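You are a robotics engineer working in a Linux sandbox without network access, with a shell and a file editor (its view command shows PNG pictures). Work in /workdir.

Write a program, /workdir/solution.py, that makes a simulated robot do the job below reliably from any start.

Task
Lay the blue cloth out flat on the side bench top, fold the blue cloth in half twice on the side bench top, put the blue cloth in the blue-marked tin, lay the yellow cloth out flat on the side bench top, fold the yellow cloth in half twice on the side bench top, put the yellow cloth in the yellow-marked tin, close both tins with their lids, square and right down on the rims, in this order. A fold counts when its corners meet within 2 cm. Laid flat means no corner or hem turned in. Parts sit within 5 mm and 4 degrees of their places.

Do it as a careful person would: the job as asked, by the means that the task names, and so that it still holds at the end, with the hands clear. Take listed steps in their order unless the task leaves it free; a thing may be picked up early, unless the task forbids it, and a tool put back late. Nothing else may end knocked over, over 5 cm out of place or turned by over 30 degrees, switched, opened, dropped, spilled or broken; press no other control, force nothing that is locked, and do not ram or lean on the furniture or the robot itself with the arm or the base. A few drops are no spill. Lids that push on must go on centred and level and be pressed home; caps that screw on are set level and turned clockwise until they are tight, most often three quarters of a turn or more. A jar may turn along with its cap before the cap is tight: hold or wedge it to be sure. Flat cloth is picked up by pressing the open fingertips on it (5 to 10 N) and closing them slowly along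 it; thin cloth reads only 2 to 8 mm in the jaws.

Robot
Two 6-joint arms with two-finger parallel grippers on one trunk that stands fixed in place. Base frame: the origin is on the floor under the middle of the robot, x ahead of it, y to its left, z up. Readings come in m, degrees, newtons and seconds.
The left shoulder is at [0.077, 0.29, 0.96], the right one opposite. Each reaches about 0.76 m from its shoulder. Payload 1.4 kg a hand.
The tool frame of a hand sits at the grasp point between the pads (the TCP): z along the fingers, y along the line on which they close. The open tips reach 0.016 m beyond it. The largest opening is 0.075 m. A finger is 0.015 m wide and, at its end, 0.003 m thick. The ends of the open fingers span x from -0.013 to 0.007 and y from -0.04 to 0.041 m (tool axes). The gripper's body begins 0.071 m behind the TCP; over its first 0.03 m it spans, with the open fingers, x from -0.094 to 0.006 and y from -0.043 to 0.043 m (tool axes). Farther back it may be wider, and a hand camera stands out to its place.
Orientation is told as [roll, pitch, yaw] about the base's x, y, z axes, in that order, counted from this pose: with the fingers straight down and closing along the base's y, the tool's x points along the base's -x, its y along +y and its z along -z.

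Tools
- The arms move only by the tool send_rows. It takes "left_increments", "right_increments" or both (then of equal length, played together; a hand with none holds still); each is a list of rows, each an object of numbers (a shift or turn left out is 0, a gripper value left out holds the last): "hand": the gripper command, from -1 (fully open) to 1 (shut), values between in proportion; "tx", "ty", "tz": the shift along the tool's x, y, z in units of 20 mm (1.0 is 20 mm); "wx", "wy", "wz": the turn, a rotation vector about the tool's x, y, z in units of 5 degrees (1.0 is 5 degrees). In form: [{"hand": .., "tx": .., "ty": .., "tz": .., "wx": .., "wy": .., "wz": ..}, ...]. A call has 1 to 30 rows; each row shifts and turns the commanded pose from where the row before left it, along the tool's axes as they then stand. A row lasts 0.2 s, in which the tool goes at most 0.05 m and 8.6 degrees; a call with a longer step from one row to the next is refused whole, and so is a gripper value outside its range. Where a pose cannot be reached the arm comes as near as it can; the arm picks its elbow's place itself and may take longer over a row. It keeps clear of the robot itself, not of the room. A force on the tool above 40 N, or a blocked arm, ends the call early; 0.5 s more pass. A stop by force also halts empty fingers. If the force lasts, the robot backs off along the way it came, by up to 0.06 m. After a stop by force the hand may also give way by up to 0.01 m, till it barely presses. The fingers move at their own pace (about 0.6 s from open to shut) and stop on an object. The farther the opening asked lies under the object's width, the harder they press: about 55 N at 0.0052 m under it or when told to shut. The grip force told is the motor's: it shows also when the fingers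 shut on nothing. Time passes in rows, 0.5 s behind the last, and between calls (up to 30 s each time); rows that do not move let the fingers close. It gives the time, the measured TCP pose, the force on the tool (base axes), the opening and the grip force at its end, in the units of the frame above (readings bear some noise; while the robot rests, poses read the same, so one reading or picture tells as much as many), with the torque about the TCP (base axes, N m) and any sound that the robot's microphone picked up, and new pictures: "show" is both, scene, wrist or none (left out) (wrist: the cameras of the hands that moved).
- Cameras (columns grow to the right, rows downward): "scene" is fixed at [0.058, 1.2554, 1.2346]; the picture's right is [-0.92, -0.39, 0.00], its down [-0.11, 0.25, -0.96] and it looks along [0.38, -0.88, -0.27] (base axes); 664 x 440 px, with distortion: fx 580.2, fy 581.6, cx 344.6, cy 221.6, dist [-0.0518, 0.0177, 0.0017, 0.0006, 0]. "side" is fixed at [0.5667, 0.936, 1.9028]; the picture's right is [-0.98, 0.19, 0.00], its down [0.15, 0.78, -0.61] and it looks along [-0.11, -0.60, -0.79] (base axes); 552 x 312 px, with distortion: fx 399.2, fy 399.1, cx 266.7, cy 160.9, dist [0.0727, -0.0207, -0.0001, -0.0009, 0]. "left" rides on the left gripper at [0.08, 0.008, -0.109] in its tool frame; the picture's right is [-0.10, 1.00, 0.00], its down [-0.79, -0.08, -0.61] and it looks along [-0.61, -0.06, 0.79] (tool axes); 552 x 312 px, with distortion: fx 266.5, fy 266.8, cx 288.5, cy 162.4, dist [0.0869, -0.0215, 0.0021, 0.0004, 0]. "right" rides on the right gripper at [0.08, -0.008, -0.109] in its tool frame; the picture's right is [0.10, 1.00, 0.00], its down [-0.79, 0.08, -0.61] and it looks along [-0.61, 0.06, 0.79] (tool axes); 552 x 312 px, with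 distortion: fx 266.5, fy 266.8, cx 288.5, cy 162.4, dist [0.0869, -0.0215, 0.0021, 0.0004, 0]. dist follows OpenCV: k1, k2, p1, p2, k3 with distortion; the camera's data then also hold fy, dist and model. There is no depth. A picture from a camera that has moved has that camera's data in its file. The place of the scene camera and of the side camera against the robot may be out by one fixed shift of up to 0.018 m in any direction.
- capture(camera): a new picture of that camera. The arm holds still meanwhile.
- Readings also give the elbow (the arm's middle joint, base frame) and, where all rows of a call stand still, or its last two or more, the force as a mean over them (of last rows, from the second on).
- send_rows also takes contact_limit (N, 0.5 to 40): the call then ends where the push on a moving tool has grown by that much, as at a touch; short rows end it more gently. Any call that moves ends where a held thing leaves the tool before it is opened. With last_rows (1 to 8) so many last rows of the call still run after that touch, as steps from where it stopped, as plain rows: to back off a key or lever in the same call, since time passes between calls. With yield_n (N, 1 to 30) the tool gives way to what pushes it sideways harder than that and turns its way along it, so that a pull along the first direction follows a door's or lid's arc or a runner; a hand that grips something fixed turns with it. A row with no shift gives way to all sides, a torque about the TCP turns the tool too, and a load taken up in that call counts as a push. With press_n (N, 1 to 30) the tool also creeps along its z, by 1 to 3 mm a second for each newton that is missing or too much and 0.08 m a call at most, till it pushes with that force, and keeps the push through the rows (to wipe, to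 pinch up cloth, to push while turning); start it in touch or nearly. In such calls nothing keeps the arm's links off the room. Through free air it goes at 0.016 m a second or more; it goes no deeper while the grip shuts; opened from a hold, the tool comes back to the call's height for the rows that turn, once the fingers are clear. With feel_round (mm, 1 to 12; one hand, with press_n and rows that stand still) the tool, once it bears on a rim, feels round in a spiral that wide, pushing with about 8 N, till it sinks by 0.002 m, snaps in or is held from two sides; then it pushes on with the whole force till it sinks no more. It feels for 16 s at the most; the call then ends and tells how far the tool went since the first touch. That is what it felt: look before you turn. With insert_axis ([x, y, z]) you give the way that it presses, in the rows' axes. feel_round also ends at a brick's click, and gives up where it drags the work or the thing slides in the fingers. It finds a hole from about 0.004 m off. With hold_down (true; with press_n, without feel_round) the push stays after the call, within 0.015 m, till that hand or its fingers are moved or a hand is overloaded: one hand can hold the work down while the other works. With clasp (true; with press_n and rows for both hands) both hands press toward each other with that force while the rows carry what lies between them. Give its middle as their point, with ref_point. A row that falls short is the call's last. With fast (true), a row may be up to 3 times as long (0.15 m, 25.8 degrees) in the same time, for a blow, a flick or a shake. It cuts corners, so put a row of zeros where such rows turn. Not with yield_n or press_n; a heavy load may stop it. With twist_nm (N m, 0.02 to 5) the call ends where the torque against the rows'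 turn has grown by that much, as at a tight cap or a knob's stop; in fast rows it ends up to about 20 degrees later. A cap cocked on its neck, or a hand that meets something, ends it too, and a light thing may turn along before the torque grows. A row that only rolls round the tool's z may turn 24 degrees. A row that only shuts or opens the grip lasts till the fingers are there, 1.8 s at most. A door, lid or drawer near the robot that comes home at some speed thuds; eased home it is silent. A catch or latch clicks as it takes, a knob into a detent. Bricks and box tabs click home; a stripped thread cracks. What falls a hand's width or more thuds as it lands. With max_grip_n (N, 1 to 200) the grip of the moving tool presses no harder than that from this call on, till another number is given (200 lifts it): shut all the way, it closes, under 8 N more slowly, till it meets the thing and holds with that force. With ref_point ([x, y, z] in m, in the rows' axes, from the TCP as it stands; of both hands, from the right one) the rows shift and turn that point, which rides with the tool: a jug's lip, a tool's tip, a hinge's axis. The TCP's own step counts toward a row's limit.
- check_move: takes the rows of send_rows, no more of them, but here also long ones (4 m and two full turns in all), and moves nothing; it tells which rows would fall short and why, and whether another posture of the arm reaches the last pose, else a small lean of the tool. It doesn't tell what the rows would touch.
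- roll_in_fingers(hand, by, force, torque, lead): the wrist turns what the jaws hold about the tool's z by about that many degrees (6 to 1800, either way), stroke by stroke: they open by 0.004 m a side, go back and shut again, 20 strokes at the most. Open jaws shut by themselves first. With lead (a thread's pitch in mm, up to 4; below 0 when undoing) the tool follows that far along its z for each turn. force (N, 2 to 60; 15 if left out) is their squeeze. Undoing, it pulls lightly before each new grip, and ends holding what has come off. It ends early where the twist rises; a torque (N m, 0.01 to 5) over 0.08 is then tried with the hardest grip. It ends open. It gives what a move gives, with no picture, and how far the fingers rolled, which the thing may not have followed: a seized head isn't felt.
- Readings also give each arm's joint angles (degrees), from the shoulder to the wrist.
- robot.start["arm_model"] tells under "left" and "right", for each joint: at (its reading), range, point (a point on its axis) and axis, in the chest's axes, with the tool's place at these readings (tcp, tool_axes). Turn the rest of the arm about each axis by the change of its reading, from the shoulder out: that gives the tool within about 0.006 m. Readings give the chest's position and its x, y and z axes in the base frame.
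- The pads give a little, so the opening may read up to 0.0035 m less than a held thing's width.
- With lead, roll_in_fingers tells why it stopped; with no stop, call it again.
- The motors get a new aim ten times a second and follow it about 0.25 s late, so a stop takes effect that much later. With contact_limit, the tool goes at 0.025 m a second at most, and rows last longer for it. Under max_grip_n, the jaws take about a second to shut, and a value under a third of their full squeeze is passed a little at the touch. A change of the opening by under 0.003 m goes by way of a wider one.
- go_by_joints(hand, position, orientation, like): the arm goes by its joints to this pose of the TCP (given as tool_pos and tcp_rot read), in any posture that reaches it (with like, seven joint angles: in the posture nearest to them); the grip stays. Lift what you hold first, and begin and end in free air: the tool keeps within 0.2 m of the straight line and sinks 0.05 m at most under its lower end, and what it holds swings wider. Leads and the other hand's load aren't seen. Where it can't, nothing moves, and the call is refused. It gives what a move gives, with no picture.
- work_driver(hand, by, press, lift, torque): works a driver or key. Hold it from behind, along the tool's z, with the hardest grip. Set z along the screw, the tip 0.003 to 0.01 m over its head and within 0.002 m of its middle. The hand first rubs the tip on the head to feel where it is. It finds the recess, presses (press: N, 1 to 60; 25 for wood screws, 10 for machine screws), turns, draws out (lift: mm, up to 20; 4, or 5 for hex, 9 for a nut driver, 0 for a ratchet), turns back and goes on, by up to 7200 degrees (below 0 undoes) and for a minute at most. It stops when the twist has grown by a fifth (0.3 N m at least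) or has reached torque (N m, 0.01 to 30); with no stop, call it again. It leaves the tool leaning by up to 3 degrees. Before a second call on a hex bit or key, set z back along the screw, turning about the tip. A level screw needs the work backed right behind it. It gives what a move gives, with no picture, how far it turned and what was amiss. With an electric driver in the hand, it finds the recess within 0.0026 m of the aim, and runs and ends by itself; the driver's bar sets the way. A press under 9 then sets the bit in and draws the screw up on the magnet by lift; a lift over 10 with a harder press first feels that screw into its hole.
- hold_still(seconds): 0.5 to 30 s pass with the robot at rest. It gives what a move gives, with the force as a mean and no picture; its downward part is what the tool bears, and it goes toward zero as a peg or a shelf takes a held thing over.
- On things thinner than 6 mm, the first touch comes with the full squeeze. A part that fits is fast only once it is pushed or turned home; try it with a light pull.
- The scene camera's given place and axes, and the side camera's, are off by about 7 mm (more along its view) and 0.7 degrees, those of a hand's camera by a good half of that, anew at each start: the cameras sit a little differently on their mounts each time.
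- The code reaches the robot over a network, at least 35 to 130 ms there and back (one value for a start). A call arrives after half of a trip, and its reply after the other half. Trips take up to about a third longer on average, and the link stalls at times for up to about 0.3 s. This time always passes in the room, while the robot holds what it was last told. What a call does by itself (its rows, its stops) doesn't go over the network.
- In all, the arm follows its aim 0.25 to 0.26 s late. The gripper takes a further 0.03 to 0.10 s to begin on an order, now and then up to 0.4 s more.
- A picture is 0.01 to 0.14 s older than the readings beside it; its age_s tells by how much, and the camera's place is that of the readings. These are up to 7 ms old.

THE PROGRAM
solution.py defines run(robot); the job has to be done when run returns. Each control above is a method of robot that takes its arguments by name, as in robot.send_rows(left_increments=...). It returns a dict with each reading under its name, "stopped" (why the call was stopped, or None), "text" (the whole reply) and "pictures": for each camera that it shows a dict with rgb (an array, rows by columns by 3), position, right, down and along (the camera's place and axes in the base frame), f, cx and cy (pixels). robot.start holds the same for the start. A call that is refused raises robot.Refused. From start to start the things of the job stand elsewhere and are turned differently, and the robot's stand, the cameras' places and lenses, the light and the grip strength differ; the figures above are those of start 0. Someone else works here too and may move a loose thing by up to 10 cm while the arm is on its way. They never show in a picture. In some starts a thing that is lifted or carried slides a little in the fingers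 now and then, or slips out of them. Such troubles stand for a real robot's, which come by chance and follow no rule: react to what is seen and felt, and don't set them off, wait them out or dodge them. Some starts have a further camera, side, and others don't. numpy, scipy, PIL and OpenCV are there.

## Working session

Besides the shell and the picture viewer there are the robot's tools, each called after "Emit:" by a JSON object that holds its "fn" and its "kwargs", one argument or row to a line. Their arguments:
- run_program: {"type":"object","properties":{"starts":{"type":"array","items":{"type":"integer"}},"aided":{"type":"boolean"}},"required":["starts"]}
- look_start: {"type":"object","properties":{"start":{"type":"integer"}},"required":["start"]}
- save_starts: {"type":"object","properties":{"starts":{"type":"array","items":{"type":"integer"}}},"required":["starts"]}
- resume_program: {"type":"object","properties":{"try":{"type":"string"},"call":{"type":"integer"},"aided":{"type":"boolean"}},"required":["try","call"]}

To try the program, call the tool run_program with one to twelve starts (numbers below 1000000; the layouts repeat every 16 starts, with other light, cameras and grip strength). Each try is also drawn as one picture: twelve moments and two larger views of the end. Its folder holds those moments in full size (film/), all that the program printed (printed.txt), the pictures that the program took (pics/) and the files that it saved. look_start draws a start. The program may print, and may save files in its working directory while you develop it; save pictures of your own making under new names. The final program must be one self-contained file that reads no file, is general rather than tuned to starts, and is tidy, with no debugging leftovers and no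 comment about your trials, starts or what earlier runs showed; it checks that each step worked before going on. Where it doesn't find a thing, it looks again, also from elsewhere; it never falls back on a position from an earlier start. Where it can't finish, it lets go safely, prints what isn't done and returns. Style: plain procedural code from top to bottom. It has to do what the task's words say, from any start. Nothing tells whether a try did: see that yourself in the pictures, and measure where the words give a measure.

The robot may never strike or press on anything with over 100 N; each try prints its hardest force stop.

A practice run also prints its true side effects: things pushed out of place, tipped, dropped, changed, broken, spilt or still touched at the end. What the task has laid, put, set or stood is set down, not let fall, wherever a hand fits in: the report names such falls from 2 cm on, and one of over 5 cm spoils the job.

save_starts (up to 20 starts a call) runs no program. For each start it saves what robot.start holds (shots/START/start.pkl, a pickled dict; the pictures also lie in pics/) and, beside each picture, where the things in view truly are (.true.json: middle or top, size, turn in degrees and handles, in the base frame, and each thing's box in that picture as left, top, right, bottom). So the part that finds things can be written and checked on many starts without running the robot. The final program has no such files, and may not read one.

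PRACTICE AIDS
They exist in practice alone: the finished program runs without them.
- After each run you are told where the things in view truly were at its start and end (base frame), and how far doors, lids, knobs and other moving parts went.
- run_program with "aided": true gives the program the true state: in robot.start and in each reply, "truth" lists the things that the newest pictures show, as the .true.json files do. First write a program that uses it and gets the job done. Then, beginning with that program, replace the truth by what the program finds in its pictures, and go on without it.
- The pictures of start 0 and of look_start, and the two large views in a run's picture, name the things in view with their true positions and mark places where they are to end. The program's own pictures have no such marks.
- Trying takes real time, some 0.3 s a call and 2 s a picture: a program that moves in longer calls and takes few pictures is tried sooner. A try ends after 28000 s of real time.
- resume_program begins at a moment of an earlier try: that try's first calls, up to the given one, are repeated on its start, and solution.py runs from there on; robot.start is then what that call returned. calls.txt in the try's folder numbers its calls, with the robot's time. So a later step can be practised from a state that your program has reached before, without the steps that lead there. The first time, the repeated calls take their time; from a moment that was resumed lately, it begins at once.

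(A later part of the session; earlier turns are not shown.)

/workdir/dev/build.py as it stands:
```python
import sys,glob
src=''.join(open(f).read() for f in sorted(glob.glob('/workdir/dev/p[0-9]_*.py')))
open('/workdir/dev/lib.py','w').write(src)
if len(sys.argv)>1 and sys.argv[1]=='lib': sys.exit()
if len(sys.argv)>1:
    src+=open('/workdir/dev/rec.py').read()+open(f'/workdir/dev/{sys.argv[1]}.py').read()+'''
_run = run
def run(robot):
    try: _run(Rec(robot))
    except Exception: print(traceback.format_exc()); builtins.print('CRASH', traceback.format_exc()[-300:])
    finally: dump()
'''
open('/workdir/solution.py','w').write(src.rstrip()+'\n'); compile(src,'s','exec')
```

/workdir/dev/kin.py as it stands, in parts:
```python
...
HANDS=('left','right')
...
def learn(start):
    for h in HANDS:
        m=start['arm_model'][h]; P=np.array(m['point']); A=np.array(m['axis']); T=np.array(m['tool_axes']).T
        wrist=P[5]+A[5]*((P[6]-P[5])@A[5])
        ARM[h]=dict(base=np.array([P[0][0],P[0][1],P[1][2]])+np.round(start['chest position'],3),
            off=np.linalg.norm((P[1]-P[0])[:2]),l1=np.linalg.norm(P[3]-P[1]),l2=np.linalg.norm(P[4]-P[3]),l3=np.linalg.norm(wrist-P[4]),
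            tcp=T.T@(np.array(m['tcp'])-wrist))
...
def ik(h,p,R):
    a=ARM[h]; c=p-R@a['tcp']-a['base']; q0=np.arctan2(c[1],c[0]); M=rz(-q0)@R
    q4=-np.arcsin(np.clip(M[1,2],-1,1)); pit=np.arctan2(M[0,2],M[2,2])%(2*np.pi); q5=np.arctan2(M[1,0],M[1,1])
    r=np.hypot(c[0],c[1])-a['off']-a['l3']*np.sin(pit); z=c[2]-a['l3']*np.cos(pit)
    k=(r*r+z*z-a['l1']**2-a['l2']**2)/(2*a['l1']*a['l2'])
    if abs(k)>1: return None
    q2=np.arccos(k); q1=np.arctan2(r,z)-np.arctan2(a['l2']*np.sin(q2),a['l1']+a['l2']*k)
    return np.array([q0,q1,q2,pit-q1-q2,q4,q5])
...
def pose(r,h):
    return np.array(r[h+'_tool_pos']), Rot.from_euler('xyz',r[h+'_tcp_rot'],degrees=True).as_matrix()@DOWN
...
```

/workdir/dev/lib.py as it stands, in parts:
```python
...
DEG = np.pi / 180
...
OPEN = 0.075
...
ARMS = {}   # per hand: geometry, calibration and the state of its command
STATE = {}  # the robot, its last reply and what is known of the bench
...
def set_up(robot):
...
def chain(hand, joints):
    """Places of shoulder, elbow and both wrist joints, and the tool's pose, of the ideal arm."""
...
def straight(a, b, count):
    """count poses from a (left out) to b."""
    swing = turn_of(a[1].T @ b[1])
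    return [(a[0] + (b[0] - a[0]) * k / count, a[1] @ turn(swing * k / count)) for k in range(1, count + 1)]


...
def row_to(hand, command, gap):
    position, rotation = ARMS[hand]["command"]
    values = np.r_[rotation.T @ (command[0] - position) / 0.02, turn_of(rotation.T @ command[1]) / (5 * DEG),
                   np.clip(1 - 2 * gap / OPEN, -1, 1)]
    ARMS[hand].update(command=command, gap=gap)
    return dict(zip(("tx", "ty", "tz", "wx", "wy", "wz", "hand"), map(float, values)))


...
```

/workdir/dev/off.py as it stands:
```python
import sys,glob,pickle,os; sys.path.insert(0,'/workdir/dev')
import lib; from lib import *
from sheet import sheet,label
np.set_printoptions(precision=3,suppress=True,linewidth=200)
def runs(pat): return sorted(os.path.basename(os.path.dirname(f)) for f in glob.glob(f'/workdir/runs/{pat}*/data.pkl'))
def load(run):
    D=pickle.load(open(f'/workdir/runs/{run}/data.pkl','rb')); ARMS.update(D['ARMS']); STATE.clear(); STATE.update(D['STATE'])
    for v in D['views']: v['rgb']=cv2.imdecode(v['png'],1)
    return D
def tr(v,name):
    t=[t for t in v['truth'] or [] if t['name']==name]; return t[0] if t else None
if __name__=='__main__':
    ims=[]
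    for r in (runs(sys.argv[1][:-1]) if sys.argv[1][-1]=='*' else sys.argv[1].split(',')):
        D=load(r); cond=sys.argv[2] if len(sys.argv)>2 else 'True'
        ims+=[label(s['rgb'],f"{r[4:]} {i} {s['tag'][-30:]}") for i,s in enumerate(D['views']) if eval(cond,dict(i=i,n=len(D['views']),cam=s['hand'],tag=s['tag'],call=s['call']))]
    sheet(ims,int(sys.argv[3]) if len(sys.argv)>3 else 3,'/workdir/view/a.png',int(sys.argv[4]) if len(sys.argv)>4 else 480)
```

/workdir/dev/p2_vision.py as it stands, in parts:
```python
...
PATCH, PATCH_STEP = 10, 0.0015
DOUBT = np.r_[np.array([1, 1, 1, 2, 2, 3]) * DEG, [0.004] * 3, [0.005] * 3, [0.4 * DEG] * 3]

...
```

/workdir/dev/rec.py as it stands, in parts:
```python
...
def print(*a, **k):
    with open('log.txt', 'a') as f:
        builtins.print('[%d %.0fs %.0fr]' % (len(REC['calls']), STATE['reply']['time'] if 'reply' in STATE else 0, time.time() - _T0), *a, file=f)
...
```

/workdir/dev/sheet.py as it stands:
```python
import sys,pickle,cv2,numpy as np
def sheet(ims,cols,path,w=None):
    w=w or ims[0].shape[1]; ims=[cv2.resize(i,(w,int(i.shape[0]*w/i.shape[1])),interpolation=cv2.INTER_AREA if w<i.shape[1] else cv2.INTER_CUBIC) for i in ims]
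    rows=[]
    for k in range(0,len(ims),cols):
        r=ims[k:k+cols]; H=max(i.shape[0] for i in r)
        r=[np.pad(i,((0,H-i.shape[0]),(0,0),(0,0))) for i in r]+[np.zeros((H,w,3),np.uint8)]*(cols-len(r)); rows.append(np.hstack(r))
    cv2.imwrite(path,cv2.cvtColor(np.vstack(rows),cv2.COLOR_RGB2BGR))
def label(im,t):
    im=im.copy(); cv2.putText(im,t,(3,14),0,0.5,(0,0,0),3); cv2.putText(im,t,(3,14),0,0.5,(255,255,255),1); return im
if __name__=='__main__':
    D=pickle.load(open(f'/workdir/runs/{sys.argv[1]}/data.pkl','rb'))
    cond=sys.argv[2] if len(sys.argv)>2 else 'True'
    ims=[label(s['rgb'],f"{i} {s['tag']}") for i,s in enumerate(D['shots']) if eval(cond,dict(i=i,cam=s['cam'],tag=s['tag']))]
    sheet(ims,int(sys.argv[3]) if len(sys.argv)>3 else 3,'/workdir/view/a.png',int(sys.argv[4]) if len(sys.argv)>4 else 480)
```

```bash
cd /workdir; python3 - <<'EOF'
import sys; sys.path.insert(0,'/workdir/dev')
from kin import *
np.set_printoptions(precision=1,suppress=True,linewidth=160)
rows=[]
for run in ('003_start2','003_start7'):
    D=pickle.load(open(f'runs/{run}/data.pkl','rb')); learn(D['start'])
    for h in HANDS:
        L=[l for l in D['log'] if l['hands']==[h]]
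        qc=np.degrees([ik(h,*l['cmd'][h]) for l in L]); qm=np.degrees([ik(h,*pose(l['r'],h)) for l in L])
        for i in range(1,len(L)): rows.append(np.r_[qc[i,1:4],(qm-qc)[i,1:4],np.sign(qc[i]-qc[i-1])[1:4],(pose(L[i]['r'],h)[0]-L[i]['cmd'][h][0])*1e3])
rows=np.array(rows); print(rows[np.argsort(rows[:,1])][:14])
import off
D=off.load('005_start3')
for c in D['calls'][67:76]: print(c['out']['left_joint angles'],c['out']['left_tool_pos'],c['by'][-3:])
D=off.load('005_start1')
for c in D['calls'][76:91]: print(c['out']['right_joint angles'],c['out']['right_tool_pos'],c['by'][-3:])
EOF
```

```text
[[ 59.8  21.8  82.5  -2.1   2.9  -1.9   1.   -1.    1.   -0.4  -0.3   5.5]
 [ 59.7  21.8  82.5  -0.5  -0.   -0.3   1.   -1.    1.   -2.5  -2.6   4.3]
 [ 54.1  28.5  80.1  -2.    2.3  -0.6   1.   -1.   -1.   -8.1   0.5   6. ]
 [ 54.1  28.5  80.1  -0.2  -0.7   0.1   1.   -1.   -1.   -2.2  -3.9   5.6]
 [ 59.   29.5  70.4  -1.1   0.2  -0.1   1.   -1.    1.    0.7  -0.3  10.8]
 [ 58.9  29.6  70.3  -1.5   1.4  -0.9   1.   -1.    1.    0.6   1.2   8.7]
 [ 54.3  30.   86.1   2.2   0.   -0.3  -1.   -1.    1.   -2.8   0.2 -19.7]
 [ 54.2  30.1  86.1   2.    0.1   0.2  -1.   -1.    1.   -4.2   1.2 -17.9]
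 [ 59.8  30.7  67.6  -1.4   1.2   0.7   1.   -1.   -1.   -3.    3.7   2.9]
 [ 59.8  30.8  67.6  -1.5   1.6  -1.    1.   -1.   -1.   -0.    1.3   4.7]
 [ 56.   35.6  71.3  -1.6   1.8  -1.    1.   -1.    1.    0.2   1.8   4.6]
 [ 56.   35.7  71.3  -1.7   2.1  -1.2   1.   -1.    1.   -1.2   0.7   4.4]
 [ 41.9  36.6  89.5  -1.1   1.2  -0.9   1.   -1.    1.    3.    3.6   2.6]
 [ 41.9  36.6  89.4  -0.6   0.1  -0.4   1.   -1.    1.    2.9   1.7   4.2]]
[42.0, 67.0, 0.0, 53.9, 55.2, 88.9, 13.8] [0.406, -0.03, 0.7464] ['run', 'move', 'play']
[42.0, 63.1, 0.0, 46.6, 65.1, 88.9, 14.1] [0.4115, -0.0355, 0.8104] ['rise', 'move', 'play']
[32.3, 70.6, 0.0, 28.9, 54.2, 88.9, 4.1] [0.5533, -0.0191, 0.8312] ['run', 'travel', 'play']
[33.1, 73.4, 0.0, 36.8, 43.9, 88.6, 3.8] [0.5494, -0.0278, 0.7718] ['run', 'move', 'play']
[32.8, 71.8, 0.0, 32.7, 45.5, 89.2, 4.4] [0.5653, -0.0324, 0.809] ['settle', 'move', 'play']
[32.7, 72.7, 0.0, 38.4, 44.3, 89.0, 4.4] [0.5466, -0.0206, 0.7701] ['settle', 'move', 'play']
[32.6, 71.2, 0.0, 31.9, 46.2, 89.0, 4.4] [0.5678, -0.0329, 0.819] ['settle', 'move', 'play']
[32.6, 73.1, 0.0, 41.8, 40.4, 88.5, 4.4] [0.5449, -0.0188, 0.7513] ['run', 'move', 'play']
[32.5, 68.9, 0.0, 38.7, 48.0, 88.1, 4.5] [0.5423, -0.0178, 0.801] ['rise', 'move', 'play']
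[-21.3, 4.3, 0.0, 104.7, 60.3, 89.2, -11.7] [0.3308, -0.4124, 0.956] ['park', 'travel', 'play']
[44.1, 63.5, 0.0, 41.9, 70.9, 90.9, 10.6] [0.4019, 0.0384, 0.8285] ['run', 'travel', 'play']
[44.1, 67.0, 0.0, 45.5, 64.5, 90.1, 13.3] [0.3995, 0.043, 0.7829] ['run', 'move', 'play']
[44.0, 66.8, 0.0, 47.1, 63.1, 90.1, 13.6] [0.3987, 0.0411, 0.7773] ['settle', 'move', 'play']
[43.9, 65.3, 0.0, 46.5, 63.3, 90.1, 13.5] [0.404, 0.0455, 0.7922] ['settle', 'move', 'play']
[43.9, 65.6, 0.0, 45.9, 63.7, 90.0, 12.7] [0.4051, 0.0448, 0.7921] ['settle', 'move', 'play']
[43.7, 69.2, 0.0, 49.2, 58.3, 90.1, 13.3] [0.4009, 0.0402, 0.7476] ['run', 'move', 'play']
[43.3, 64.6, 0.0, 45.0, 66.9, 90.0, 13.3] [0.4032, 0.0377, 0.8052] ['rise', 'move', 'play']
[33.8, 74.0, 0.0, 28.0, 57.6, 90.1, 3.8] [0.531, 0.0185, 0.8007] ['run', 'travel', 'play']
[34.4, 75.2, 0.0, 30.3, 46.9, 89.7, 3.3] [0.5528, 0.0416, 0.7861] ['run', 'move', 'play']
[34.4, 72.7, 0.0, 33.5, 45.2, 90.3, 3.4] [0.5542, 0.0407, 0.7961] ['settle', 'move', 'play']
[34.4, 72.3, 0.0, 32.3, 45.4, 90.1, 4.2] [0.5582, 0.0443, 0.8059] ['settle', 'move', 'play']
[34.4, 73.0, 0.0, 32.7, 46.0, 90.0, 3.5] [0.5538, 0.0406, 0.7962] ['settle', 'move', 'play']
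[34.2, 75.3, 0.0, 37.3, 40.4, 90.1, 3.4] [0.5501, 0.036, 0.754] ['run', 'move', 'play']
[34.2, 72.6, 0.0, 30.8, 49.9, 90.0, 3.1] [0.5493, 0.0352, 0.8066] ['rise', 'move', 'play']
```

```bash
cd /workdir; sed -i 's/\[0.004\] \* 3, \[0.005\]/[0.006] * 3, [0.005]/' dev/p2_vision.py; cat > dev/x_dyn.py <<'EOF'
def run(robot):
    set_up(robot); h='right'
    def raw(q,n=1,rest=1):
        rows=[row_to(h,p,OPEN) for p in straight(ARMS[h]['command'],chain(h,q)[1],n)]
        rows+=[row_to(h,chain(h,q)[1],OPEN) for _ in range(rest)]
        STATE['reply']=robot.send_rows(right_increments=rows)
        return np.array(STATE['reply']['right_joint angles'])[[0,1,3,4,5,6]]-[0,0,13.76,-13.76,90,0]-q0/DEG
    for q0 in (np.array([10,50,70,40,0,0])*DEG,np.array([10,65,35,55,0,0])*DEG):
        print('arrive',raw(q0,10,0))
        for k in range(3): print('still',raw(q0))
        for sg in (np.array([1,-1,-1,-1,1,1]),np.array([1,1,-1,1,1,1])):
            out=[]
            for a in (.5,1,1.5,2,2.5,2.75,3,3,2.5,2,1.5,1,.75,.5,.25,0,0): out.append(np.r_[a,raw(q0+a*sg*DEG)*sg])
            print('\n',np.round(np.array(out).T,1))
EOF
python3 dev/build.py x_dyn
```

```text
(no output)
```

Emit:
{"fn": "run_program", "kwargs": {
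  "starts": [1],
  "aided": true
}}

```text
start 1: the program ran to its end; ended at 82 s after 76 calls; force stops 0; side effects: none; picture: runs/006_start1/film.png
truly, at the start (base frame, m): blue cloth middle [0.357, 0.35, 0.745], its own corners [[0.324, 0.455, 0.731], [0.368, 0.383, 0.731], [0.375, 0.291, 0.76], [0.292, 0.393, 0.731]], 31% lying open; side bench top top [0.534, 0.01, 0.73], turned -90.0 degrees; blue-marked tin top [0.404, -0.17, 0.733], turned -90.0 degrees; yellow cloth middle [0.638, 0.291, 0.746], its own corners [[0.534, 0.35, 0.735], [0.576, 0.297, 0.731], [0.74, 0.247, 0.731], [0.714, 0.344, 0.731]], 32% lying open; yellow-marked tin top [0.586, -0.17, 0.733], turned -90.0 degrees; square tin lid middle [0.395, -0.374, 0.747], turned -80.0 degrees; square tin lid middle [0.666, -0.364, 0.747], turned -92.0 degrees; strapped tin pair middle [0.495, -0.17, 0.75], turned -90.0 degrees
truly, at the end (base frame, m): blue cloth middle [0.357, 0.35, 0.745], its own corners [[0.324, 0.455, 0.731], [0.368, 0.383, 0.731], [0.375, 0.291, 0.76], [0.292, 0.393, 0.731]], 31% lying open; side bench top top [0.534, 0.01, 0.73], turned -90.0 degrees; blue-marked tin top [0.433, -0.152, 0.733], turned -88.0 degrees; yellow cloth middle [0.638, 0.291, 0.746], its own corners [[0.534, 0.35, 0.735], [0.576, 0.297, 0.731], [0.74, 0.247, 0.731], [0.714, 0.344, 0.731]], 32% lying open; yellow-marked tin top [0.615, -0.145, 0.733], turned -88.0 degrees; square tin lid middle [0.395, -0.374, 0.747], turned -80.0 degrees; square tin lid middle [0.666, -0.364, 0.747], turned -92.0 degrees; strapped tin pair middle [0.524, -0.149, 0.75], turned -88.0 degrees
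```

```bash
cd /workdir; cat runs/006*/log.txt
```

```text
[1 3s 1r] arrive [-0.7  -3.3  -0.06  3.76 -0.8  -1.4 ]
[2 4s 2r] still [-0.5  -3.   -0.46  3.56 -0.8  -1.2 ]
[3 5s 3r] still [-0.5  -3.   -0.46  3.56 -0.8  -1.2 ]
[4 6s 3r] still [-0.5  -3.   -0.56  3.56 -0.8  -1.1 ]
[21 23s 14r] 
 [[ 0.5  1.   1.5  2.   2.5  2.8  3.   3.   2.5  2.   1.5  1.   0.8  0.5  0.2  0.   0. ]
 [-0.4  0.2  0.9  1.8  2.3  2.4  2.7  2.7  2.5  2.4  1.9  1.5  1.1  0.9  0.6  0.4  0.4]
 [ 3.   3.1  3.1  3.1  3.2  3.2  3.2  3.2  3.2  3.1  3.   2.6  2.4  2.   1.8  1.7  1.7]
 [ 0.6  0.8  1.   1.3  1.4  1.7  2.   2.   2.   2.   1.9  1.4  1.   1.   0.7  0.7  0.7]
 [-3.7 -3.  -1.9  0.5  1.8  1.9  2.5  2.5  2.5  2.5  2.4  2.   1.7  1.6  1.5  1.5  1.5]
 [-0.5  0.3  0.9  1.4  1.8  1.8  2.2  2.2  2.1  2.1  2.   1.9  1.5  1.1  0.8  0.2  0.1]
 [-1.  -0.3  0.3  1.3  2.1  2.1  2.3  2.3  2.2  2.2  2.1  1.8  1.6  1.   0.8  0.8  0.8]]
[38 41s 25r] 
 [[ 0.5  1.   1.5  2.   2.5  2.8  3.   3.   2.5  2.   1.5  1.   0.8  0.5  0.2  0.   0. ]
 [ 0.5  0.7  0.8  1.3  1.8  1.9  2.   2.   2.   1.9  1.7  1.2  1.1  0.9  0.8  0.4  0.4]
 [-1.7 -1.4 -0.8 -0.7 -0.2  0.4  0.4  0.4  0.4  0.4  0.4  0.4  0.3  0.3  0.3  0.1  0.1]
 [ 0.7  0.9  1.5  1.6  2.1  3.   3.   3.   3.   3.   3.   2.5  2.3  2.2  2.2  1.5  1.5]
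 [-1.5 -1.5 -1.3 -1.3 -1.1 -0.4 -0.4 -0.4 -0.4 -0.4 -0.4 -1.4 -1.6 -1.8 -1.8 -2.7 -2.7]
 [ 0.2  0.3  0.5  1.6  2.6  2.7  2.9  2.9  2.9  2.8  2.7  1.5  1.4  0.9  0.8 -0.3 -0.3]
 [ 0.8  1.   1.2  1.5  2.1  2.3  2.3  2.3  2.3  2.2  2.2  2.   2.   2.   1.8  1.7  1.7]]
[39 44s 27r] arrive [ 0.3  -1.4   0.74 -1.54 -0.3   0.5 ]
[40 44s 28r] still [ 0.3  -1.2   0.44 -0.34 -0.3   0.5 ]
[41 46s 28r] still [ 0.3  -1.2   0.44 -0.34 -0.3   0.5 ]
[42 47s 29r] still [ 0.2  -1.2   0.44 -0.34 -0.3   0.5 ]
[59 64s 38r] 
 [[ 0.5  1.   1.5  2.   2.5  2.8  3.   3.   2.5  2.   1.5  1.   0.8  0.5  0.2  0.   0. ]
 [ 0.5  0.6  1.4  1.8  2.1  2.4  2.8  2.8  2.6  2.4  1.9  1.3  1.2  0.9  0.7  0.4  0.2]
 [ 1.2  1.3  1.4  1.4  1.5  1.5  1.5  1.5  1.5  1.5  1.3  1.3  1.3  1.2  1.2  1.2  1.1]
 [-0.2 -0.   1.   1.7  2.3  2.5  2.5  2.5  2.4  1.8  1.1  0.6  0.6  0.6  0.6 -0.1 -0.1]
 [ 0.2  0.3  0.5  0.6  1.   2.2  2.4  2.5  2.5  2.5  2.3  2.4  1.7  1.4  1.1  1.   1. ]
 [-0.3  0.2  0.9  1.4  1.6  2.1  2.4  2.5  2.4  2.3  2.3  1.7  1.6  1.5  1.1  0.9  0.6]
 [ 0.5  0.6  0.8  1.4  1.8  2.2  2.3  2.3  2.2  2.2  2.1  1.8  1.5  1.3  0.7  0.5  0.5]]
[76 82s 49r] 
 [[ 0.5  1.   1.5  2.   2.5  2.8  3.   3.   2.5  2.   1.5  1.   0.8  0.5  0.2  0.   0. ]
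 [ 0.5  0.7  1.2  1.8  2.   2.2  2.3  2.3  2.3  2.   1.8  1.4  1.1  0.9  0.5  0.4  0.4]
 [-0.7 -0.6  0.2  0.6  1.   1.1  1.6  1.6  1.6  1.7  1.7  1.7  1.8  1.7  1.7  1.7  1.7]
 [ 0.1  0.1  0.9  1.3  1.9  2.   2.5  2.5  2.5  2.6  2.5  2.1  1.2  1.1  1.1  1.1  1. ]
 [ 0.1  0.1  0.8  1.1  1.8  1.9  2.5  2.5  2.5  2.5  2.5  2.2  1.5  1.4  1.4  0.9  0.9]
 [ 0.7  0.8  0.8  1.3  2.2  2.5  3.1  3.2  3.1  3.   2.7  2.1  1.4  1.3  0.8  0.8  0.8]
 [ 0.5  0.6  1.   1.3  1.9  2.1  2.1  2.1  2.1  2.   2.   1.9  1.3  1.1  0.9  0.8  0.8]]
```

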